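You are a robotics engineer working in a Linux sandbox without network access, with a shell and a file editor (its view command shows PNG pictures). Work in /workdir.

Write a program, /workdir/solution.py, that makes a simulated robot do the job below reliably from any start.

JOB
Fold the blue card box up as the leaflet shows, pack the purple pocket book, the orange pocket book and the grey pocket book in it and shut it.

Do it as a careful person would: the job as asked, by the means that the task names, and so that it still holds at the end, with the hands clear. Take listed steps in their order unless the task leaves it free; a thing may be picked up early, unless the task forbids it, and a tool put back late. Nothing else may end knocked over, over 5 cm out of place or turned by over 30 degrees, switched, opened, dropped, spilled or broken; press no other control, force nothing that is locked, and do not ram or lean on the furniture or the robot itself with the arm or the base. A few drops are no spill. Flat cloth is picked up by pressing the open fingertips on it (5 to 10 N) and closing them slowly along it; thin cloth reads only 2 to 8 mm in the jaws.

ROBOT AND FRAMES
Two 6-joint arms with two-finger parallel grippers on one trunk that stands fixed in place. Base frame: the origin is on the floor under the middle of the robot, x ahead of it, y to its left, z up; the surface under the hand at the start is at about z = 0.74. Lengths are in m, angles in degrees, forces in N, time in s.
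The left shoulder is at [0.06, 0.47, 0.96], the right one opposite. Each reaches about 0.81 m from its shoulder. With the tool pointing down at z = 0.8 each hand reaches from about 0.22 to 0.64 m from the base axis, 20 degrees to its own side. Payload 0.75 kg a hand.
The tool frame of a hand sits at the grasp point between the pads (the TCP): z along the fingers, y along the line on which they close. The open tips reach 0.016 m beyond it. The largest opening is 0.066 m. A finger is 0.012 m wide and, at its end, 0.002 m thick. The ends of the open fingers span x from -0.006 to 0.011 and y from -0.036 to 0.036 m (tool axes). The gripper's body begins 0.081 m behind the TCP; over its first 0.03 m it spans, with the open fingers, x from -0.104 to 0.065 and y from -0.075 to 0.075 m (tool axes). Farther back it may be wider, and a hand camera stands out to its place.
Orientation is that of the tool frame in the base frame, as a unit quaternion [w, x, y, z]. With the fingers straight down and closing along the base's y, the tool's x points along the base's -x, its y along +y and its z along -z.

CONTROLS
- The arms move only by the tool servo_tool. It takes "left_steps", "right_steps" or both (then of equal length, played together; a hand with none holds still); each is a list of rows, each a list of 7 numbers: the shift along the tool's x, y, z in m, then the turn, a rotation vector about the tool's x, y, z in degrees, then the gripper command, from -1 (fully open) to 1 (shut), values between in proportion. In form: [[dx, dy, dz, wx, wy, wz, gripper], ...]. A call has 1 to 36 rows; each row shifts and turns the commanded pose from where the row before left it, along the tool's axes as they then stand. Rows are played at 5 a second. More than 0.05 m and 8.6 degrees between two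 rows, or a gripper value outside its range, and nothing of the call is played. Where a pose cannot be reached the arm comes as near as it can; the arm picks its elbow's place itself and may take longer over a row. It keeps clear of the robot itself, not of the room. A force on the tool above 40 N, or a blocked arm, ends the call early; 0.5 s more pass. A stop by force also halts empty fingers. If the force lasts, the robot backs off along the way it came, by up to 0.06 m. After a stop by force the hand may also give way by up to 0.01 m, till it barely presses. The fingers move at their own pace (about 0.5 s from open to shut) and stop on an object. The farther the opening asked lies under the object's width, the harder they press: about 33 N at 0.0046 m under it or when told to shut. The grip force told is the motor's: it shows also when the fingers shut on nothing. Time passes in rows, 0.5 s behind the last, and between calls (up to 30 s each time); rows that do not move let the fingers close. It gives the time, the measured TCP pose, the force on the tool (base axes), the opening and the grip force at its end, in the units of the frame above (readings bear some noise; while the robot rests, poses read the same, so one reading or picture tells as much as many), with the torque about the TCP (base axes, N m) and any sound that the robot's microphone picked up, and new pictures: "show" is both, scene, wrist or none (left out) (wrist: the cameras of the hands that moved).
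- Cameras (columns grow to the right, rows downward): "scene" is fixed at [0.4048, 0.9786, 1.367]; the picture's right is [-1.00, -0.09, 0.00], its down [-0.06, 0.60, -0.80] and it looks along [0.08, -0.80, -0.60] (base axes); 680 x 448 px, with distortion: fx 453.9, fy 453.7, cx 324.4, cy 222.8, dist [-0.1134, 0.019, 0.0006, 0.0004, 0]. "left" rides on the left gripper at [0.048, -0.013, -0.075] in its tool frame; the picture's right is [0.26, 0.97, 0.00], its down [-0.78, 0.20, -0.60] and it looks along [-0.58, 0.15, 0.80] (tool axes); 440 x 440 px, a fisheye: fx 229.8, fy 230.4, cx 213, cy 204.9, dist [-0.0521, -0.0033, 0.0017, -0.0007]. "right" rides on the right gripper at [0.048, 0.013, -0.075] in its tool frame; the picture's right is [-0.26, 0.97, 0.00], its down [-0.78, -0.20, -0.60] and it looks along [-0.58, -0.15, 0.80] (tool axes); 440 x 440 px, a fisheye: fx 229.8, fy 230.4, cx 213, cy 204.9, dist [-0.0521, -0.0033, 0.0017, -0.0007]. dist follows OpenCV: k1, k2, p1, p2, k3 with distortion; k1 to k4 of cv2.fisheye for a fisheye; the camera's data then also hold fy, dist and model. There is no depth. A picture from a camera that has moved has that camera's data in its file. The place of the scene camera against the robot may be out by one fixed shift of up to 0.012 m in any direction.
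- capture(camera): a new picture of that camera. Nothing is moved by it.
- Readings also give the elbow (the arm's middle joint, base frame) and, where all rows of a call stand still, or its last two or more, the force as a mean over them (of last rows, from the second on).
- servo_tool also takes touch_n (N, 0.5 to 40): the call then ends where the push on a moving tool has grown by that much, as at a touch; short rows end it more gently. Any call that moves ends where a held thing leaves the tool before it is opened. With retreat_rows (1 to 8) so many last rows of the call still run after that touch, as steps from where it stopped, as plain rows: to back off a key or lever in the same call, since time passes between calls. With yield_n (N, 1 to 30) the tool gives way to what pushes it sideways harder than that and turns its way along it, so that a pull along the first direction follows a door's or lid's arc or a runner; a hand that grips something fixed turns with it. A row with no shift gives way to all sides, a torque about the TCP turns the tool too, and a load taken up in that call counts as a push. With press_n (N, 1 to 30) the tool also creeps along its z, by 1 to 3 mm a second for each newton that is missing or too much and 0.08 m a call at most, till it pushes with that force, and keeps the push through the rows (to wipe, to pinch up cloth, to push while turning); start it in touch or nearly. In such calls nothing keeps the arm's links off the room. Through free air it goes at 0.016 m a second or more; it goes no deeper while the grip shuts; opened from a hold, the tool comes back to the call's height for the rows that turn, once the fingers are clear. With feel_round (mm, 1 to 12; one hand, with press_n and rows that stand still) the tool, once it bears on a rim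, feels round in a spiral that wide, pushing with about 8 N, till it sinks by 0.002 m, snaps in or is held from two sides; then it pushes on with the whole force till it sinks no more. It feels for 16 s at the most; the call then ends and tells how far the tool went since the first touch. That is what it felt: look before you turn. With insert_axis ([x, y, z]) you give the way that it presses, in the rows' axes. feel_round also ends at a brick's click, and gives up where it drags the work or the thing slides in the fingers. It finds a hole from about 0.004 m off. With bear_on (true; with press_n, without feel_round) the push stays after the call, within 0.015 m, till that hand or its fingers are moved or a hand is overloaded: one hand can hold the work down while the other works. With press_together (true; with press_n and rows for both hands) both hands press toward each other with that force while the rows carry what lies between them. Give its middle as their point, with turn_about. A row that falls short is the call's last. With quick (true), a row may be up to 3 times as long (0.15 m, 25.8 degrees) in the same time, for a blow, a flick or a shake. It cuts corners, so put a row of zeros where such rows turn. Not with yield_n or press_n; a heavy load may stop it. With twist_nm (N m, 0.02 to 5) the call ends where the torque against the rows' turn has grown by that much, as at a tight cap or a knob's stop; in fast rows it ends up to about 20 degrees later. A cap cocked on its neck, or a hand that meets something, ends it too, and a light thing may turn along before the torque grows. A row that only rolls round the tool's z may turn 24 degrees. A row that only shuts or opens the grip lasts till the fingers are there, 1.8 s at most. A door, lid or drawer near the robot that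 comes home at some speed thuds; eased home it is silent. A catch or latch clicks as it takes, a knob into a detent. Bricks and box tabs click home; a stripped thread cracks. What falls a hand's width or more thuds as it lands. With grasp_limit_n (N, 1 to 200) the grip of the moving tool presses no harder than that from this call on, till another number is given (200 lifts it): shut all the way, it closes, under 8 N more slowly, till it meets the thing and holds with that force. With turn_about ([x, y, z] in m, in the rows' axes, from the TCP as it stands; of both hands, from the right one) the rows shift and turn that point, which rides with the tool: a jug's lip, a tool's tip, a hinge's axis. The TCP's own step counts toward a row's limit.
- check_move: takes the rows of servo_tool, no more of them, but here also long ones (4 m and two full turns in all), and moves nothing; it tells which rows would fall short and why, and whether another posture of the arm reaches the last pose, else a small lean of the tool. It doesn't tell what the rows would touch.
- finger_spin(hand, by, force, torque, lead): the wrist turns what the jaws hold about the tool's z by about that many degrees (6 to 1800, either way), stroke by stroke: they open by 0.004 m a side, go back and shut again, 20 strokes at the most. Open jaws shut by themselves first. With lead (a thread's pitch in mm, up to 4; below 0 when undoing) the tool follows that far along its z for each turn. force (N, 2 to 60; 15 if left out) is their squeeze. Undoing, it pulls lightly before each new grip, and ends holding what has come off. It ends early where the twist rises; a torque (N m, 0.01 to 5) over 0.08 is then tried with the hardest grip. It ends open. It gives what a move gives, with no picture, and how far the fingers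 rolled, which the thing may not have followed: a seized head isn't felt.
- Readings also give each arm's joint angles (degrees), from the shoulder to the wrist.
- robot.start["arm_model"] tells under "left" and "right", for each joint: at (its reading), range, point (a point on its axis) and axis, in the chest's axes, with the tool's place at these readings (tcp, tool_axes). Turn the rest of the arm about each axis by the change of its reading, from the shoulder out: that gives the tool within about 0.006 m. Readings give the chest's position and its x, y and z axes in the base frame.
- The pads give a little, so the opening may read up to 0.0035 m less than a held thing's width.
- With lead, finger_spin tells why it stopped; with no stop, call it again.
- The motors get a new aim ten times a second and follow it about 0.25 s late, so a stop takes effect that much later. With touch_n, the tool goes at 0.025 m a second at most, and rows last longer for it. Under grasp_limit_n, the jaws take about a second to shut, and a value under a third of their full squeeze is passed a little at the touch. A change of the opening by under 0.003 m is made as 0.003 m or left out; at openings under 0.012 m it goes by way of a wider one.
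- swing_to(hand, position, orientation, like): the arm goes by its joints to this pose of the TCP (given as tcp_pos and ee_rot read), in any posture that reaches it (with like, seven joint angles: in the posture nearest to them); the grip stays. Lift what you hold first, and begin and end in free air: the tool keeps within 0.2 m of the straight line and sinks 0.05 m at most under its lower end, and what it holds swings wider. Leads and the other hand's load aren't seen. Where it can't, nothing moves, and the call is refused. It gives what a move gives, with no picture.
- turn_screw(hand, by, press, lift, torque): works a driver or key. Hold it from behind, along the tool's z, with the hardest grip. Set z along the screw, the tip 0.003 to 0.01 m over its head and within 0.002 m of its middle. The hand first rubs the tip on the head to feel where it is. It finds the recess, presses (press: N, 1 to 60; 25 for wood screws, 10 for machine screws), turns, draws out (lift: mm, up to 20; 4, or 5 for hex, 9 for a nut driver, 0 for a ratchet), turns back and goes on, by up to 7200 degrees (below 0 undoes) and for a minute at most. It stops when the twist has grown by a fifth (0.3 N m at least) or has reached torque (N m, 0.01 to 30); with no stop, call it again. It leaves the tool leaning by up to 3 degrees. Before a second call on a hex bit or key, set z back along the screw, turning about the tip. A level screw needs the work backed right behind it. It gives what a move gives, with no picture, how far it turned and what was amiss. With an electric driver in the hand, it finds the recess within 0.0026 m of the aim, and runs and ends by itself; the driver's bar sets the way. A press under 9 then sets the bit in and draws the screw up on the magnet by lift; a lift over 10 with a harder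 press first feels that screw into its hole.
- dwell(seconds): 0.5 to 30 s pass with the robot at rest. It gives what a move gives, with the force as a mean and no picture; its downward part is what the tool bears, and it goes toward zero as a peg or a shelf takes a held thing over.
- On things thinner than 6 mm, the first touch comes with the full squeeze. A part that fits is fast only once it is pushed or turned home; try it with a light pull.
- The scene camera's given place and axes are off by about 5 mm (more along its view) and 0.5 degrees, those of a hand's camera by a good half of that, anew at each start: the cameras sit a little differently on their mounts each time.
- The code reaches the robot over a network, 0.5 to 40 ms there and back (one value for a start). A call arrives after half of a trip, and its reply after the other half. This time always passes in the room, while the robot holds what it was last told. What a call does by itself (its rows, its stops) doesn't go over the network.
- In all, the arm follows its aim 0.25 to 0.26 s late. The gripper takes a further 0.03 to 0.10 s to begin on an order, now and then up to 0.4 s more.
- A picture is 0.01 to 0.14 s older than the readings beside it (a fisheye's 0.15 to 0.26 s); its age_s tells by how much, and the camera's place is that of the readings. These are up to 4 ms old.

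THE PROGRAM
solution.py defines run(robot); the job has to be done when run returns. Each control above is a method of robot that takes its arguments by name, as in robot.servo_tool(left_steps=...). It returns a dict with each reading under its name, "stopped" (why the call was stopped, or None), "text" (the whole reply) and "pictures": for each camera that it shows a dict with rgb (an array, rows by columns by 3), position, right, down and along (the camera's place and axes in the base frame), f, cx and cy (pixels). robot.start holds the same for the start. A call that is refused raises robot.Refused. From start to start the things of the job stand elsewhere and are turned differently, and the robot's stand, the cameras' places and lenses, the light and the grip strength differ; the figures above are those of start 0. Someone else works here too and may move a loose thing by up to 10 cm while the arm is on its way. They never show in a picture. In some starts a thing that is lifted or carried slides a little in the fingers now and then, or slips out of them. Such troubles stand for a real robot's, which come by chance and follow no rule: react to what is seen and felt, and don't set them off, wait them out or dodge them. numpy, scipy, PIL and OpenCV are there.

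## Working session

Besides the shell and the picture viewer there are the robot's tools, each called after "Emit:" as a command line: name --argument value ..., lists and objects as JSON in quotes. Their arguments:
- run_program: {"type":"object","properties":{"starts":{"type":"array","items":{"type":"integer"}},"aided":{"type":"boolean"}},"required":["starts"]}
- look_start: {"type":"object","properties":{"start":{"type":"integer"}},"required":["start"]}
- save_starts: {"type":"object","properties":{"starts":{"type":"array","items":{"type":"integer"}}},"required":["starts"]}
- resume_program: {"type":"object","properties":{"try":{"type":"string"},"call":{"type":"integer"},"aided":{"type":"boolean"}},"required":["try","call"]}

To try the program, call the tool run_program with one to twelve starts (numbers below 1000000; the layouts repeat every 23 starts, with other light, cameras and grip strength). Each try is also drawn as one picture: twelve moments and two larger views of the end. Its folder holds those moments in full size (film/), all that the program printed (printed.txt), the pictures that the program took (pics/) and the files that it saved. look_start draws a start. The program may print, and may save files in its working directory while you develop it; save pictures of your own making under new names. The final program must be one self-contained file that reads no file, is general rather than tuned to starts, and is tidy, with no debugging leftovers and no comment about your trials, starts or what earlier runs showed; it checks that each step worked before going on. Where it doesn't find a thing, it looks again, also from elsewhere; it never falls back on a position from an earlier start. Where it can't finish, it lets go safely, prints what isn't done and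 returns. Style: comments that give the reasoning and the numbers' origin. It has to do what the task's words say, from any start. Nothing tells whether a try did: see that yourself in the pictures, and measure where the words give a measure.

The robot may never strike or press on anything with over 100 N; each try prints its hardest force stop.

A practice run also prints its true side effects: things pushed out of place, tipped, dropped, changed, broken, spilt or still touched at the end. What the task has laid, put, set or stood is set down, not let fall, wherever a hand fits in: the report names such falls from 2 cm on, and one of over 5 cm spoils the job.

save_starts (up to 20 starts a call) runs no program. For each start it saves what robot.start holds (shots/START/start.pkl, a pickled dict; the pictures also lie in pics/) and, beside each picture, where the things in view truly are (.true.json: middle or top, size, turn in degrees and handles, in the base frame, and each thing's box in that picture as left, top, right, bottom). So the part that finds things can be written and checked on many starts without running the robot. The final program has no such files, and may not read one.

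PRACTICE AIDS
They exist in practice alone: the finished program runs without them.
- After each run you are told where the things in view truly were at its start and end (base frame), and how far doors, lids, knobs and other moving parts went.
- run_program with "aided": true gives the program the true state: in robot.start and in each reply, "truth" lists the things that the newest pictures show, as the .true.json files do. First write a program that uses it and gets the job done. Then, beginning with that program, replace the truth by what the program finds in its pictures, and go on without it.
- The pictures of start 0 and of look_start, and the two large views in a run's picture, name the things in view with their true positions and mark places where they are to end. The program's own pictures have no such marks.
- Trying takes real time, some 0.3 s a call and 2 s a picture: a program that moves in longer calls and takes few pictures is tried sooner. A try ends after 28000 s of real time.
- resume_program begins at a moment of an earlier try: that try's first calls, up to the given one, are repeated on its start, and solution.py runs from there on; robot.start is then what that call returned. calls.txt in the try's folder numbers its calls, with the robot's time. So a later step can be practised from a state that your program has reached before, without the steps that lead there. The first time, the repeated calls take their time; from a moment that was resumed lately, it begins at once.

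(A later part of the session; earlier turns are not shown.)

View /workdir/v/a.png

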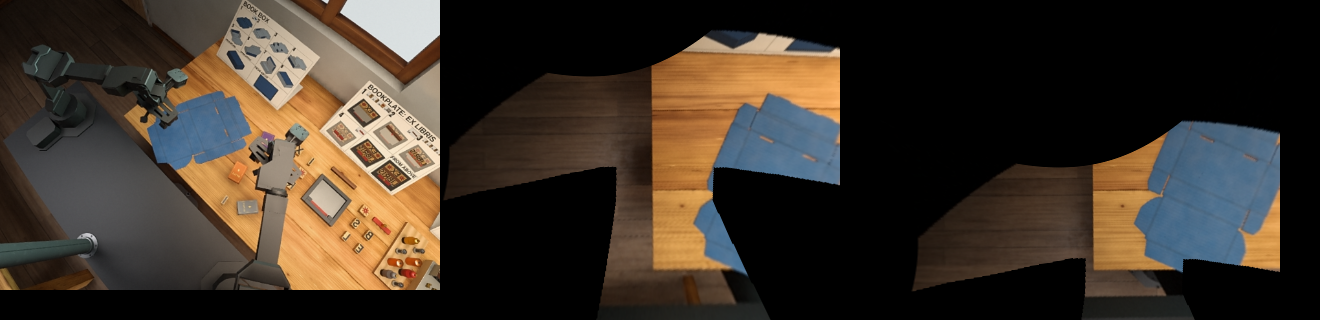

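```bash
cd /workdir && wc -l src/* && cat src/10_base.py src/20_arm.py
```

```text
  130 src/10_base.py
  323 src/20_arm.py
   63 src/30_cam.py
   78 src/35_box.py
  149 src/40_blank.py
   68 src/45_books.py
  175 src/50_survey.py
  215 src/60_bench.py
  221 src/65_move.py
  298 src/70_fold.py
  134 src/75_pack.py
 1854 total
import copy
import re
from collections import deque
from contextlib import suppress

import cv2
import numpy as np
from scipy.ndimage import map_coordinates
from scipy.spatial.distance import cdist
from scipy.spatial.transform import Rotation

# Lengths are in mm and angles in degrees throughout; only the robot's calls use metres.
TABLE = 740.0
X, Y, Z = np.eye(3)


class Failed(Exception):
    """A step that did not work and cannot be repaired."""


class Stopped(Failed):
    """A move that the robot cut short."""


def vec(*values):
    return np.array(values, float)


def unit(v):
    return np.asarray(v, float) / np.linalg.norm(v)


def sin(a):
    return np.sin(np.radians(a))


def cos(a):
    return np.cos(np.radians(a))


def atan2(y, x):
    return np.degrees(np.arctan2(y, x))


def wrap(a):
    return (a + 180.0) % 360.0 - 180.0


def rot_x(a):
    c, s = cos(a), sin(a)
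    return np.array([[1, 0, 0], [0, c, -s], [0, s, c]])


def rot_y(a):
    c, s = cos(a), sin(a)
    return np.array([[c, 0, s], [0, 1, 0], [-s, 0, c]])


def rot_z(a):
    c, s = cos(a), sin(a)
    return np.array([[c, -s, 0], [s, c, 0], [0, 0, 1]])


def rot(turn):
    return cv2.Rodrigues(np.radians(np.asarray(turn, float)))[0]


def turn_of(R):
    return np.degrees(Rotation.from_matrix(R).as_rotvec())


def pose(R=np.eye(3), p=(0, 0, 0)):
    T = np.eye(4)
    T[:3, :3], T[:3, 3] = R, p
    return T


def up(height):
    return pose(p=Z * height)


def inverse(T):
    return pose(T[:3, :3].T, -T[:3, :3].T @ T[:3, 3])


def apply(T, points):
    return np.asarray(points, float) @ T[:3, :3].T + T[:3, 3]


def about(point, R):
    """The turn R about a point."""
    return pose(R, point - R @ point)


def on_table(x, y, yaw):
    return pose(rot_z(yaw), (x, y, TABLE))


def yaw_of(T):
    return atan2(T[1, 0], T[0, 0])


def blend(A, B, u):
    turn = turn_of(A[:3, :3].T @ B[:3, :3])
    return pose(A[:3, :3] @ rot(turn * u), A[:3, 3] + (B[:3, 3] - A[:3, 3]) * u)


def apart(A, B):
    """Distance and angle between two poses."""
    return np.linalg.norm(A[:3, 3] - B[:3, 3]), np.linalg.norm(turn_of(A[:3, :3].T @ B[:3, :3]))


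def axes(z, y):
    """Orientation with the given z axis and, as nearly as may be, the given y axis."""
    z = unit(z)
    y = unit(np.asarray(y, float) - z * (z @ y))
    return np.column_stack([np.cross(y, z), y, z])


def gauss_newton(residuals, x, rounds=5, robust=3.0):
    """Least squares on whitened residuals; those beyond `robust` sigma count less and less."""
    x = np.array(x, float)
    for n in range(rounds):
        e = residuals(x)
        J = np.column_stack([(residuals(x + d) - e) / 1e-3 for d in 1e-3 * np.eye(len(x))])
        w = 1 / (1 + (e / robust) ** 2) if n > 1 else np.ones(len(e))
        x -= np.linalg.solve(J.T @ (J * w[:, None]), J.T @ (w * e))
    return x


# ------------------------------------------------------------------------------------------ arms

# Link lengths and joint ranges as robot.start["arm_model"] gives them. The upper arm is cranked.
UPPER_ARM, CRANK, FOREARM, HAND = 305.85, 11.227, 300.0, 199.7
JOINT_MIN = vec(-175, -104, 2, -175, -105, -175)
JOINT_MAX = vec(175, 70, 178, 175, 126, 175)
STRETCHED = 604.2    # from shoulder to wrist with the elbow bent by 20 degrees
WIDE = 66.0
# The middle of a fingertip's end in the tool frame, and the corner of it that the camera sees,
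# which lies 1.8 mm outside the gripping face.
TIP = vec(2.3, 0, 16.5)
TIP_CORNER = vec(7.4, 1.8, 17.0)
# Friction makes each joint rest this far behind its command; at the shoulder it grows with the
# load. Shoulder and elbow also sag under the arm's weight (degrees, and degrees per N m).
PLAY = vec(0.12, 0.05, 0.38, 0.2, 0.26, 0.2)
PLAY_PER_LOAD = vec(0, 0.09, 0, 0, 0, 0)
SAG_PER_LOAD = vec(0, 0.1, 0.1, 0.3, 0.3, 0)
GIVE = vec(0.5, 0.22, 0.25, 0.6, 0.6, 0)

DOWN = axes(-Z, Y)


def tool_at(point, R, local=TIP):
    """The tool pose with orientation R that puts a point of the tool at a given place."""
    return pose(R, np.asarray(point, float) - R @ local)


def finger(side, opening, margin=0):
    """Points round a finger, in the tool frame. It grows wider and thicker towards the hand."""
    return np.array([(TIP[0] + x * (7 + 22 * u + margin), side * (opening / 2 + y), TIP[2] + margin - 97 * u)
                     for u in np.linspace(0, 1, 5) for x in (-1, 1) for y in (-margin, 3 + 39 * u + margin)])


# The gripper's body with its camera, and the wrist.
BODY = np.array([(x, y, z) for x in (-104, 65) for y in (-30, 30) for z in (-70, -111)]
                + [(x, y, -230) for x in (-40, 40) for y in (-40, 40)])
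HAND_POINTS = np.vstack([finger(-1, WIDE), finger(1, WIDE), BODY])
HAND_SOLID = np.vstack([finger(-1, 0), finger(1, 0), np.mgrid[-104:66:13, -24:25:12, -111:-69:13.6].reshape(3, -1).T,
                        np.mgrid[-40:41:20, -40:41:20, -270:-110:20].reshape(3, -1).T])
# The robot's own stand reaches this far forward and this high.
STAND_FRONT, STAND_TOP = 180.0, 845.0


def hands_apart(A, B):
    """The room between two hands."""
    return cdist(apply(A, HAND_SOLID), apply(B, HAND_SOLID)).min()


class Arm:
    """One arm: its kinematics, the errors of its readings, and moves that allow for friction."""

    def __init__(self, link, name):
        self.link, self.name = link, name
        self.sign = 1 if name == "right" else -1
        self.shoulder = vec(60, -470 * self.sign, 960)
        self.offsets = np.zeros(6)      # true joint angles minus their readings
        self.bias = np.zeros((2, 6))    # lag not yet in the model, moving down and moving up
        self.heading = np.zeros(6)      # the way each joint last moved
        self.push = np.zeros(3)         # the force that the fingertips are to exert, in N
        self.opening = link.reply[name + "_opening"] * 1000
        self.take_stock()
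        picture = link.robot.start["pictures"][name]
        self.given_mount = inverse(self.forward(self.reading())) @ Camera(picture).pose
        self.mount = self.given_mount

    def take_stock(self):
        """In free air the readings tell what the robot's command is, on which all rows build."""
        self.aim = self.reading()       # the joint readings that the last row was to bring
        self.command = self.aim - self.lag(self.aim, self.heading)

    def chain(self, q):
        """The tool's pose, the elbow, the wrist and the six joint axes."""
        turret = rot_z(self.sign * q[0])
        elbow = self.shoulder + UPPER_ARM * (turret @ rot_y(q[1] + CRANK))[:, 2]
        forearm = turret @ rot_y(q[1] + q[2])
        wrist = elbow + FOREARM * forearm[:, 2]
        rolled = forearm @ rot_z(self.sign * q[3])
        R = rolled @ rot_y(q[4]) @ rot_z(self.sign * q[5])
        joint_axes = np.array([self.sign * Z, turret[:, 1], turret[:, 1],
                               self.sign * forearm[:, 2], rolled[:, 1], self.sign * R[:, 2]])
        return pose(R, wrist + HAND * R[:, 2]), elbow, wrist, joint_axes

    def forward(self, q):
        return self.chain(q)[0]

    def joints(self, T, near=None):
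        """Joint angles for a tool pose, elbow up; None if it is too far away."""
        w = T[:3, 3] - HAND * T[:3, 2] - self.shoulder
        d = np.linalg.norm(w)
        if not 20 < d < UPPER_ARM + FOREARM - 0.1:
            return None
        yaw, slope = atan2(w[1], w[0]), atan2(np.hypot(w[0], w[1]), w[2])
        upper = slope - np.degrees(np.arccos((UPPER_ARM**2 + d * d - FOREARM**2) / (2 * UPPER_ARM * d)))
        fore = slope + np.degrees(np.arccos((FOREARM**2 + d * d - UPPER_ARM**2) / (2 * FOREARM * d)))
        M = (rot_z(yaw) @ rot_y(fore)).T @ T[:3, :3]
        pitch = np.degrees(np.arccos(np.clip(M[2, 2], -1, 1)))
        roll, spin = self.sign * atan2(M[1, 2], M[0, 2]), self.sign * atan2(M[2, 1], -M[2, 0])
        first = [self.sign * yaw, upper - CRANK, fore - upper + CRANK]
        options = [vec(*first, roll, pitch, spin), vec(*first, roll + 180, -pitch, spin + 180)]
        if near is None:
            return options[0]
        return min((near + wrap(q - near) for q in options), key=lambda q: np.abs(q - near).sum())

    def ease(self, poses):
        """The room, in degrees or mm, that is left at the tightest pose of a path; below 0 it fails."""
        room, q = np.inf, None
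        for T in poses:
            q = self.joints(T, q)
            if q is None:
                return -100.0
            hand = apply(T, HAND_POINTS)
            stand = np.maximum(hand[:, 0] - STAND_FRONT, hand[:, 2] - STAND_TOP).min()
            # The elbow and the wrist also keep away from their stretched, singular postures.
            room = min(room, stand, *(q - JOINT_MIN), *(JOINT_MAX - q), q[2] - 20, q[4] - 12)
            if room < 0:
                break
        return room

    def reading(self):
        """The joint readings, sharpened with the TCP position, which is told more finely."""
        reply = self.link.reply
        q = np.delete(np.array(reply[self.name + "_joint angles"], float), 2)
        T, elbow, wrist, joint_axes = self.chain(q)
        pivots = np.array([self.shoulder, self.shoulder, elbow, wrist, wrist, wrist])
        J = np.radians(np.cross(joint_axes, T[:3, 3] - pivots)).T
        miss = np.array(reply[self.name + "_tcp_pos"]) * 1000 - T[:3, 3]
        return q + np.linalg.solve(J.T @ J + 4 * np.eye(6), J.T @ miss)

    def pose(self):
        """Where the tool truly is."""
        return self.forward(self.reading() + self.offsets)

    def gap(self):
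        return self.link.reply[self.name + "_opening"] * 1000

    def lag(self, q, heading):
        """Reading minus command for joints that came to rest moving the given way."""
        T, elbow, wrist, joint_axes = self.chain(q)
        pivots = np.array([self.shoulder, self.shoulder, elbow, wrist, wrist, wrist])
        contact = (joint_axes * np.cross(apply(T, TIP) - pivots, -self.push / 1000)).sum(1)
        load = np.zeros(6)
        # Upper arm, forearm and hand: rough masses in kg, their centres, the joints that bear them.
        for mass, centre, n in ((0.8, 0.3 * self.shoulder + 0.7 * elbow, 2),
                                (0.75, 0.45 * elbow + 0.55 * wrist, 3),
                                (0.9, wrist + T[:3, :3] @ vec(-20, 0, 80), 6)):
            load[:n] += (joint_axes * np.cross(centre - pivots, -0.00981 * mass * Z)).sum(1)[:n]
        bias = self.bias[0] * (1 - heading) / 2 + self.bias[1] * (1 + heading) / 2
        return SAG_PER_LOAD * load + GIVE * contact - heading * (PLAY + PLAY_PER_LOAD * np.abs(load + contact)) + bias

    def commands(self, stops, speed, turn_speed):
        """Joint and grip commands that take the true tool through (pose, opening) stops.

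        Speeds are per row."""
        here, steps = self.forward(self.aim + self.offsets), []
        for goal, opening in stops:
            self.opening = self.opening if opening is None else opening
            distance, angle = apart(here, goal)
            count = int(max(1, np.ceil(distance / speed - 0.01), np.ceil(angle / turn_speed - 0.01)))
            for n in range(1, count + 1):
                q = self.joints(blend(here, goal, n / count), self.aim + self.offsets)
                if q is None:
                    raise Failed("a pose is out of the %s arm's reach" % self.name)
                change = q - self.offsets - self.aim
                # A joint that has next to nothing to do stays put, held by its friction.
                moves = np.abs(change) > 0.05
                self.heading = np.where(moves, np.sign(change), self.heading)
                self.aim = self.aim + change * moves
                steps.append((self.aim - self.lag(self.aim, self.heading), self.grip()))
            here = goal
        return steps

    def grip(self):
        return float(np.clip(1 - 2 * self.opening / WIDE, -1, 1))

    def rows_to(self, command, grip):
        step = inverse(self.forward(self.command)) @ self.forward(command)
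        self.command = command
        shift, turn = step[:3, 3] / 1000, turn_of(step[:3, :3])
        parts = int(max(1, np.ceil(np.linalg.norm(shift) / 0.049), np.ceil(np.linalg.norm(turn) / 8.5)))
        return [[float(v) for v in (*np.round([*rot(turn * n / parts).T @ shift, *turn], 7) / parts, grip)]
                for n in range(parts)]

    def follow(self, stops, speed=30.0, turn_speed=6.0, rest=0, push=(0, 0, 0), **options):
        """Play a path through (pose, opening) stops while the fingertips push with a force."""
        self.push = np.asarray(push, float)
        steps = self.commands(stops, speed, turn_speed)
        steps += steps[-1:] * rest
        while steps:
            rows, done = [], []
            for count, step in enumerate(steps):
                if len(rows) > 33:
                    break
                rows += self.rows_to(*step)
                done += [count + 1] * (len(rows) - len(done))
            reply = self.link.call("servo_tool", **{self.name + "_steps": rows}, **options)
            stopped = reply["stopped"]
            if not stopped and "out of reach" in reply["text"]:
                self.take_stock()
                raise Stopped("the %s arm fell short of a pose" % self.name)
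            if stopped:
                # The robot then takes the measured pose as its command. Card that slides off a
                # finger also ends a call, which does no harm: the path goes on from that row.
                self.command = self.reading()
                if "left the tool" not in stopped:
                    self.aim = self.command
                    raise Stopped("the %s arm was %s" % (self.name, stopped))
                row = re.search(r"row (\d+)", stopped)
                done = done[:int(row.group(1))] if row else done
            steps = steps[done[-1]:]

    def learn_lag(self):
        """After a move through free air, what is left of the error belongs to the lag."""
        q = self.reading()
        left = np.clip(q - self.command - self.lag(q, self.heading), -0.5, 0.5)
        for j, way in enumerate(self.heading):
            if way:
                self.bias[int(way > 0), j] += 0.6 * left[j]
                self.bias[int(way < 0), j] += 0.15 * left[j]
        self.aim = q

    def move(self, goal, opening=None, within=None, **options):
        """Go straight to a pose; with `within`, correct until the fingertips are that near."""
        # The last stretch is slow, or the joints overshoot and stick anywhere within their play.
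        here = self.forward(self.aim + self.offsets)
        distance, angle = apart(here, goal)
        share = 1 / max(distance / 3, angle / 0.7, 1)
        ease = [(blend(here, goal, 1 - n * share), opening) for n in (4, 1) if n * share < 1]
        self.follow(ease + [(goal, opening)], **options)
        self.learn_lag()
        for _ in range(4 if within else 0):
            if np.linalg.norm(apply(self.pose(), TIP) - apply(goal, TIP)) < within:
                break
            self.follow([(goal, None)])
            self.learn_lag()

    def here(self):
        """The pose that the last move was to bring."""
        return self.forward(self.aim + self.offsets)

    def raised(self, T, height):
        """A pose lifted until its fingertips are this far over the table, and drawn in if too far out."""
        T = up(max(0, TABLE + height - apply(T, TIP)[2])) @ T
        wrist = T[:3, 3] - HAND * T[:3, 2] - self.shoulder
        excess = np.hypot(*wrist[:2]) - np.sqrt(STRETCHED ** 2 - wrist[2] ** 2)
        return pose(p=-max(0, excess) * unit(wrist * (1, 1, 0))) @ T

    def rise(self, height, opening=None):
        if opening or apply(self.here(), TIP)[2] < TABLE + height - 1:
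            self.follow([(self.raised(self.here(), min(h, height)), opening) for h in np.arange(60, height + 60, 60)])

    def travel(self, goal, opening=None, straight=False):
        """Swing to a pose joint by joint, the fingertips never below the lower end of the way.

        With `straight` they keep to the straight line, and go more gently."""
        here = self.here()
        start, end = self.aim + self.offsets, self.joints(goal)
        if end is None:
            raise Failed("a pose is out of the %s arm's reach" % self.name)
        floor = min(apply(here, TIP)[2], apply(goal, TIP)[2]) - TABLE
        stops = [here]
        for u in np.linspace(0, 1, 141):
            T = self.forward(start + (end - start) * u)
            if straight:
                T = tool_at((1 - u) * apply(here, TIP) + u * apply(goal, TIP), T[:3, :3])
            T = self.raised(T, floor)
            distance, angle = apart(stops[-1], T)
            if distance > (18 if straight else 35) or angle > 5.5:
                stops.append(T)
        self.follow([(T, opening) for T in stops[1:] + [goal]], speed=48, turn_speed=8.4)

    def view_pose(self, target, distance, across):
        """The most upright pose that puts a point in the picture's clear part, beyond the fingers.

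        The jaws lie along `across`; None if there is no such pose."""
        tangent = unit(np.cross(target - self.shoulder, Z))
        for lean in range(0, 51, 10):
            options = [tool_at(target, rot(tangent * lean) @ axes(-Z, way * np.asarray(across)), vec(8, 0, distance))
                       for way in (1, -1)]
            options = [T for T in options if self.ease([T]) > 5]
            if options:
                return min(options, key=lambda T: np.abs(self.joints(T) - self.aim).max())
        return None

    def go(self, goal, height, opening=None):
        """Rise to a height over the table, unless the goal is near, and swing to above the goal."""
        here = self.here()
        if apart(here, goal)[1] > 12 or np.linalg.norm((apply(here, TIP) - apply(goal, TIP))[:2]) > 12:
            self.rise(height)
            self.travel(self.raised(goal, height), opening)

    def park(self):
        """High in front of its own shoulder the arm is out of the other's way."""
        self.go(tool_at((280, self.shoulder[1], TABLE + 280), DOWN), 200)

    def look(self):
        """A picture from the hand's camera, placed where the calibration puts it."""
        # The picture is up to 0.26 s old, so the arm first comes fully to rest.
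        reply = self.link.call("servo_tool", show="wrist", **{self.name + "_steps": [[0.0] * 6 + [self.grip()]]})
        camera = Camera(reply["pictures"][self.name])
        camera.joints = self.reading()
        camera.opening = reply[self.name + "_opening"] * 1000
        camera.pose = self.pose() @ self.mount
        # In strong light the fingers look brown, so they are blacked out.
        camera.rgb = camera.raw.copy()
        for side in (-1, 1):
            pixels = camera.project(finger(side, camera.opening, 3), self.mount)
            cv2.fillConvexPoly(camera.rgb, cv2.convexHull(pixels.astype(np.int32)), (0, 0, 0))
        return camera


class Link:
    """The robot's calls, keeping the latest readings and counting the clicks that are heard."""

    def __init__(self, robot):
        self.robot, self.reply, self.clicks = robot, robot.start, 0

    def call(self, control, **arguments):
        reply = getattr(self.robot, control)(**arguments)
        self.reply = {**self.reply, **reply}
        self.clicks += sum(sounds.count("click") for sounds in re.findall("heard:.*", reply["text"]))
        return reply
```

```bash
cd /workdir && cat src/70_fold.py
```

```text
# --------------------------------------------------------------------------------------- folding

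def rest_angle(held):
    """Where a crease springs back to from the angle at which it was held for some seconds."""
    return 0.664 * (held - 14)


def leaning_in(point, heading, offset):
    """A pose of the right hand, leaning in low over the box's right side, its jaws one above the other.

    With a heading over 0 it comes more from the back. `offset` leads from the fingertip to the point."""
    return tool_at(point, rot_z(heading) @ rot_y(56) @ axes(-Z, -X), TIP + offset)


class Folder(Mover):
    """The folds, all made with the left hand."""

    def stroke(self, name, goal, rim, farthest):
        """Bend a crease towards an angle: one finger holds the card down before it, the other takes
        the far edge of the panel `rim` and is rocked up over the first.

        The holding finger stays within `farthest` of the crease. Returns the angle reached."""
        arm, crease = self.use(self.left), self.box.crease(name)
        out, _, height = apply(inverse(crease), self.box.edge(rim))
        height = max(height, 0)
        length, angle = np.hypot(out, height), atan2(height, out)
        stand = np.clip(WIDE - (3.5 if length > 50 else 5) - max(0, out) - 1.5 * sin(angle), 5, farthest)

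        def bend(tilt):
            return tilt + np.degrees(np.arcsin(min(1, (height + stand * sin(tilt)) / length)))

        def span(tilt, bent):
            return stand * cos(tilt) + length * cos(bent - tilt) - 2.5 * sin(tilt)

        def tool(way, tilt, opening, lift=0):
            # The holding fingertip rolls back a little as the hand rocks.
            return crease @ tool_at((-stand - 1.8 - 0.07 * max(tilt, 0), 0, 1.3 + lift), rot_y(-tilt) @ axes(-Z, way * X),
                                    TIP - Y * way * (opening / 2 + 1.8))

        top = 45 if angle < 42 else 35
        while bend(top) > goal and top > 10:
            top -= 1
        # At the top the jaws close further, until the edge would meet the holding finger.
        goal = min(goal, top + 88 + np.degrees(np.arcsin(min(1, (stand * cos(top) - 2.5 * sin(top) - 1.3) / length))))
        closed = (stand * sin(goal) + 1.5 + 2.3 * cos(goal)) / sin(goal - top) if goal > top + 90 else span(top, goal)
        closed = max(closed, 12.5)
        pinch = max(span(top, bend(top)) - 12, closed, 30, stand * cos(top) + 12)
        flat = height < 6
        # To get at the edge of flat card, the outer fingertip has to come down to the table.
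        low = -2.3 if flat else 0
        way = self.reach(lambda w: [tool(w, 0, WIDE, 80), *(tool(w, t, WIDE) for t in np.linspace(0, top, 4)),
                                    tool(w, top, 20)], pressed=apply(crease, [(0, 0, 0), (-stand, 0, 0)]))
        self.approach(tool(way, low, WIDE, 4), WIDE)
        self.play([(tool(way, low, WIDE), None)], speed=1.5)
        self.play([(tool(way, low, WIDE), None)], -11 * Z)
        first = max(span(0, angle), pinch)
        self.play([(tool(way, low, first), pinch)], -11 * Z, rest=6, grasp_limit_n=5)
        o1 = arm.gap()
        self.play([(tool(way, 0, first), None)], -21 * Z, turn_speed=1.2)
        press = -21 * Z - 3 * crease[:3, 0]
        stops = [(tool(way, t, max(span(t, bend(t)), pinch)), None) for t in np.linspace(0, top, 31 if flat else 16 if angle < 42 else 8)]
        if flat:
            # Flat card is lifted by friction on its edge alone. Later so hard a squeeze would drag the holding finger.
            self.play(stops[:1] * 2 + stops[:18], press, grasp_limit_n=13)
        self.play(stops[18:] if flat else stops, press, grasp_limit_n=9 if flat else 6)
        free, reached = arm.gap() < pinch + 2, bend(top)
        self.rep("%s top %d d=%.0f o=%.1f/%.1f O=%.1f" % (name, top, stand, o1, first, span(top, reached)), crease)
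        if free and height > 15:
            reached = goal
            if pinch > closed + 3:
                self.play([(tool(way, top, o), o) for o in np.arange(closed, pinch - 3, 4)[::-1]], press, rest=1, grasp_limit_n=15)
                self.rep("closed g=%.0f end=%.1f" % (goal, closed), crease)
        if height > 15 or not free:
            self.wait(6 if free else 3)
        openings = np.arange(WIDE, max(12, arm.gap() + 3), -6)[::-1]
        self.play([(tool(way, top, arm.gap() + 4), None)] + [(tool(way, top, min(WIDE, o + 6)), o) for o in openings], -12 * Z)
        self.play([(tool(way, t, WIDE), WIDE) for t in np.linspace(top, 0, 8)], -6 * Z, turn_speed=7)
        self.play([(tool(way, 0, WIDE, lift), None) for lift in (6, 70)], speed=20)
        # Card that was flat still resists at the top, unless the finger has slipped off its edge.
        return 0 if flat and free else reached

    def fold(self, name, goal, least, rim=None, farthest=46):
        """Bend a crease stroke by stroke, over to `goal`, until it stays at `least` or beyond."""
        for _ in range(9):
            if self.box.angles[name] >= least:
                return
            reached = self.attempt(self.stroke, name, goal, rim or name, farthest)
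            if reached:
                self.box.angles[name] = max(self.box.angles[name], rest_angle(reached))
            loose = {name: np.arange(0, self.box.angles[name] + 13 if reached else 121, 3)}
            if name.endswith("side") and reached and reached > 150:
                # Bent right over, a side presses its ears on the walls, which bends them back.
                self.box.angles.update({ear: -32 for ear in PANELS if PANELS[ear][0] == name})
            # A low panel's angle shows best from straight above, a steep one's from over the box's middle.
            self.see(loose, apply(self.box.crease(name), X * (20 if self.box.angles[name] < 45 else -75)))
            if reached == goal:
                goal += np.clip(least + 2 - self.box.angles[name], 3, 8)
        if self.box.angles[name] < least - 4:
            raise Failed("the %s does not stay folded" % name)

    def turn_ear(self, name, goal):
        """Take an ear by its faces and swing it in."""
        arm, (side, outward, crease, _) = self.use(self.left), PANELS[name]
        upward, start = PANELS[side][1], self.box.angles[name]

        def tool(way, angle, lift=0, ease=0, upright=90):
            # Meanwhile the side leans out, so that the ear's tip clears the card and the slots in it.
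            box = self.box.folded({side: upright - 6 * ease, name: angle})
            T = box.frame(name) @ tool_at(upward * (137 + lift) + outward * (crease + depth(name) - 17) + Z * CARD / 2, axes(-upward, way * Z))
            # The hand leans so as to press the side's far end on the table, against the box's turning along.
            pitch = np.cross(outward, Z) * (5 if "back" in name else 3) * ease
            return about(upward * 106.5 + outward * 64, rot(pitch)) @ T

        way = self.reach(lambda w: [tool(w, start, 60), *(tool(w, start + (goal - start) * u, 0, u ** 0.5) for u in np.linspace(0, 1, 7))])
        self.approach(tool(way, start, 22), 30)
        self.play([(tool(way, start), None)], speed=8)
        self.play([(tool(way, start), 0)], rest=2, grasp_limit_n=200)
        self.rep(name + " grip")
        if 1 < arm.gap() < 4:
            self.play([(tool(way, start + (goal - start) * u, 0, u ** 0.5), None) for u in np.linspace(0, 1, 26)[1:]])
            self.rep("turned")
            self.wait(5)
            self.box.angles[name] = rest_angle(goal)
            self.play([(tool(way, goal + (rest_angle(goal) - goal) * u, 0, 1 - u), None) for u in np.linspace(0, 1, 9)[1:]], turn_speed=8.4)
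            self.rep("back")
            # The side stays where it is left, so it is tipped in until the ear sits on the base and slips in the jaws.
            self.play([(tool(way, rest_angle(goal), upright=97), None)], turn_speed=2, rest=5)
            self.rep("in")
        self.let_go(arm)

    def fold_ear(self, name):
        side, outward = PANELS[name][:2]
        for _ in range(5):
            camera = self.see({side: np.arange(70, 101, 2), name: np.arange(-45, 100, 3)}, outward * 70 + PANELS[side][1] * 50)
            if self.box.angles[name] > 10:
                angle = find_cut_edge(camera, self.box, name, np.arange(10, 120))
                say(name, angle)
                self.box.angles[name] = angle or 45
                if self.box.angles[name] > 80:
                    return
            self.attempt(self.turn_ear, name, 151)
        raise Failed("the %s does not stay folded" % name)

    def raise_front(self):
        """Get the front wall to stay half up, with its top bent over."""
        for _ in range(8):
            if self.box.angles["front wall"] > 44:
                return
            if self.box.angles["front wall"] < 15:
                # Only with its top out of the way do the jaws span the wall.
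                self.fold("wall top", 143, 81, "inner wall", 36)
            reached = self.attempt(self.stroke, "front wall", 95, "front wall", 5)
            if reached:
                self.box.angles["front wall"] = rest_angle(reached)
            # A steeper wall with its top less bent has much the same outline, so only likely angles are tried.
            self.see({"front wall": np.arange(0, rest_angle(reached or 95) + 6, 3), "wall top": np.arange(0, 121, 3)}, (0, -20, 0))
        raise Failed("the front wall does not stay up")

    def hold(self, left, y, headings):
        """Hold the box still for a move of the left hand, and return the best way round for that.

        The right hand presses the back of a finger on the side wall, at `y`."""
        holds = [leaning_in((106.5, y, 49.8), heading, (0, -7.6, -14)) for heading in headings]
        options = [(way, hold) for way in (1, -1) for hold in holds if all(hands_apart(T, hold) > 18 for T in left(way))]
        way, hold = self.reach(lambda option: left(option[0]), options,
                               lambda option: [up(-15) @ option[1], up(60) @ option[1]], [(95, y, 0)])
        arm = self.use(self.right)
        self.approach(up(9) @ hold, 0, arm)
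        self.play([(hold, 0)], arm=arm, speed=3)
        # It also bears inwards, where the ears prop the wall.
        for share in (0.3, 0.6, 1):
            self.play([(pose(p=-1.5 * share * X) @ hold, 0)], -20 * share * Z, arm=arm)
        self.rep("hold", arm=arm)
        return way

    def roll(self):
        """Push the front wall upright with one finger, wrap its top over the ears with the other, and pinch it flat."""
        arm, start = self.left, self.box.angles["front wall"]
        # The wall pushes back with about 5 N, which would turn the box if it were far from the holding hand.
        x = 35

        def tool(way, outer, lean, opening):
            return tool_at((x, *outer), rot_x(lean) @ axes(-Z, way * Y), TIP - Y * way * opening / 2), opening

        def pushing(way, wall, off=0):
            return tool(way, (-65.5 - 48 * cos(wall) - off, 48 * sin(wall) - 9), 0, WIDE)

        def wrapping(way, bend):
            far = np.interp(bend, (110, 150), (39, 47))
            inner = vec(-57.2 + far * sin(bend) - 1.5 * cos(bend), 49 + far * cos(bend) + 1.5 * sin(bend))
            outer = vec(-65, min(39, inner[1]))
            return tool(way, outer, atan2(*(inner - outer)[::-1]), np.linalg.norm(inner - outer))

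        way = self.hold(lambda w: [up(80) @ pushing(w, start, 7)[0], pushing(w, start, 7)[0], wrapping(w, 65)[0], wrapping(w, 170)[0]],
                        25, (-25, -8, 10, 30, 50))
        self.approach(up(55) @ pushing(way, start, 7)[0], WIDE)
        self.play([pushing(way, start, 7)], speed=10)
        for share, walls in enumerate(np.linspace(start, 90, 9).reshape(3, 3), 1):
            self.play([pushing(way, wall) for wall in walls], 1.5 * share * Y, speed=4, grasp_limit_n=200)
        self.rep("push")
        if self.fingertips()[2] > 42.5:
            raise Stopped("the finger rode up on the front wall")
        press = 4.5 * Y - 2 * Z
        self.play([tool(way, (-65.5, 39), 33, WIDE)], press, turn_speed=3)
        self.rep("lean")
        # The jaws are quicker than the arm, so they follow it a row later.
        self.play([(tool(way, (-65.5, 39), 33, opening)[0], min(WIDE, opening + 3.5)) for opening in np.linspace(WIDE, 50, 6)], press)
        self.rep("over")
        for share, bends in enumerate(np.linspace(65, 152, 20).reshape(4, 5)):
            self.play([wrapping(way, bend) for bend in bends], press - 3 * share * Z, speed=5)
            self.rep("wrap")
        for _ in range(4):
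            # At this opening the inner fingertip passes the inner wall's edge and comes down on the base.
            self.play([tool(way, (-65.5, 4.5), -3, 31.5)], press - 7 * Z, rest=1)
            rolled = self.pinch(way, x)
            if rolled:
                break
        if rolled:
            self.box.angles.update({name: 90 for name in PANELS if name.endswith(("side", "front ear", "front wall"))})
            self.box.angles.update({"wall top": 72, "inner wall": 106})
        self.let_go(arm)
        return rolled

    def pinch(self, way, x):
        """Pinch the inner wall against the outer one. Returns whether they now lie together.

        The tabs scrape over the base with about all the force that the jaws have. Rocking the hand
        makes the inner finger lift them a little."""
        def tool(height, lean, opening):
            return tool_at((x, -65.5, height), rot_x(lean) @ axes(-Z, way * Y), TIP - Y * way * opening / 2)

        # The double wall reads 8.4 mm with the tabs over their slots, and 9.3 mm with them on the slots' edges.
        for n in range(6):
            gap = self.left.gap()
            T = tool(5.5, 2 * n - 3, gap - 5) if gap > 15 else tool(6 + n, 0, 9)
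            self.play([(T, 0)], rest=3, grasp_limit_n=200)
            self.rep("shut")
            if self.left.gap() < 8.7:
                break
        self.play([(tool(5, 0, self.left.gap()), 0)], -2 * Z, rest=8)
        return 6 < self.left.gap() < 11.5

    def seat_tabs(self):
        """Pinch the double wall once more, over each tab."""
        arm = self.use(self.left)

        def tool(way, x, height):
            return tool_at((x, WALL_MIDDLE, height), axes(-Z, way * Y))

        way = self.reach(lambda w: [tool(w, x, height) for x in (-40, 40) for height in (90, 5)])
        for x in (-40, 40):
            self.approach(tool(way, x, 62), 30)
            self.play([(tool(way, x, 5), None), (tool(way, x, 5), 14)], speed=8, rest=2)
            self.pinch(way, x)
            self.let_go(arm)

    def press_ridge(self):
        """Press the wall's top flat. Returns how high it then stands."""
        arm = self.use(self.left)

        def tool(way, height):
            return tool_at((0, WALL_MIDDLE + 3, height), axes(-Z, way * X))

        way = self.reach(lambda w: [tool(w, 100), tool(w, 50)], pressed=[(0, -64, 0)])
        self.approach(tool(way, 59), WIDE)
        self.play([(tool(way, 52), None)], speed=2)
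        for force in (8, 16, 23):
            self.play([(tool(way, 51), None)], -force * Z, rest=2)
        self.rep("ridge")
        self.wait(2)
        height = apply(arm.pose(), TIP)[2] - TABLE
        self.play([(tool(way, lift), None) for lift in (57, 100)])
        return height

    def lock_front(self):
        """Roll the front wall over the ears, until its two tabs have clicked into their slots."""
        for attempt in range(4):
            clicks = self.link.clicks
            if self.box.angles["front wall"] < 80:
                self.raise_front()
                # A roll that fails leaves the sides leaning out, and then the wall would lever the ears inwards.
                for side in SIDES if attempt else ():
                    with suppress(Failed):
                        self.attempt(self.slide, [self.box.place] * 2, [side])
                self.attempt(self.roll)
                self.see({"front wall": np.arange(0, 91, 2)}, (0, 0, 0))
                self.mark("rolled")
            if self.box.angles["front wall"] > 80:
                if self.link.clicks < clicks + 2:
                    self.attempt(self.seat_tabs)
                height = self.attempt(self.press_ridge)
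                self.box.angles.update({"wall top": 90, "inner wall": 90})
                self.see({"front wall": np.arange(30, 91, 2)}, (0, 0, 0))
                # With its tabs in the slots the wall is 51 mm high, and 2.5 mm more if they stand on the base.
                if self.box.angles["front wall"] > 80 and height and (height < 52 or self.link.clicks >= 2):
                    self.box.angles["front wall"], self.locked = 90, True
                    return
        raise Failed("the front wall does not lock")
```

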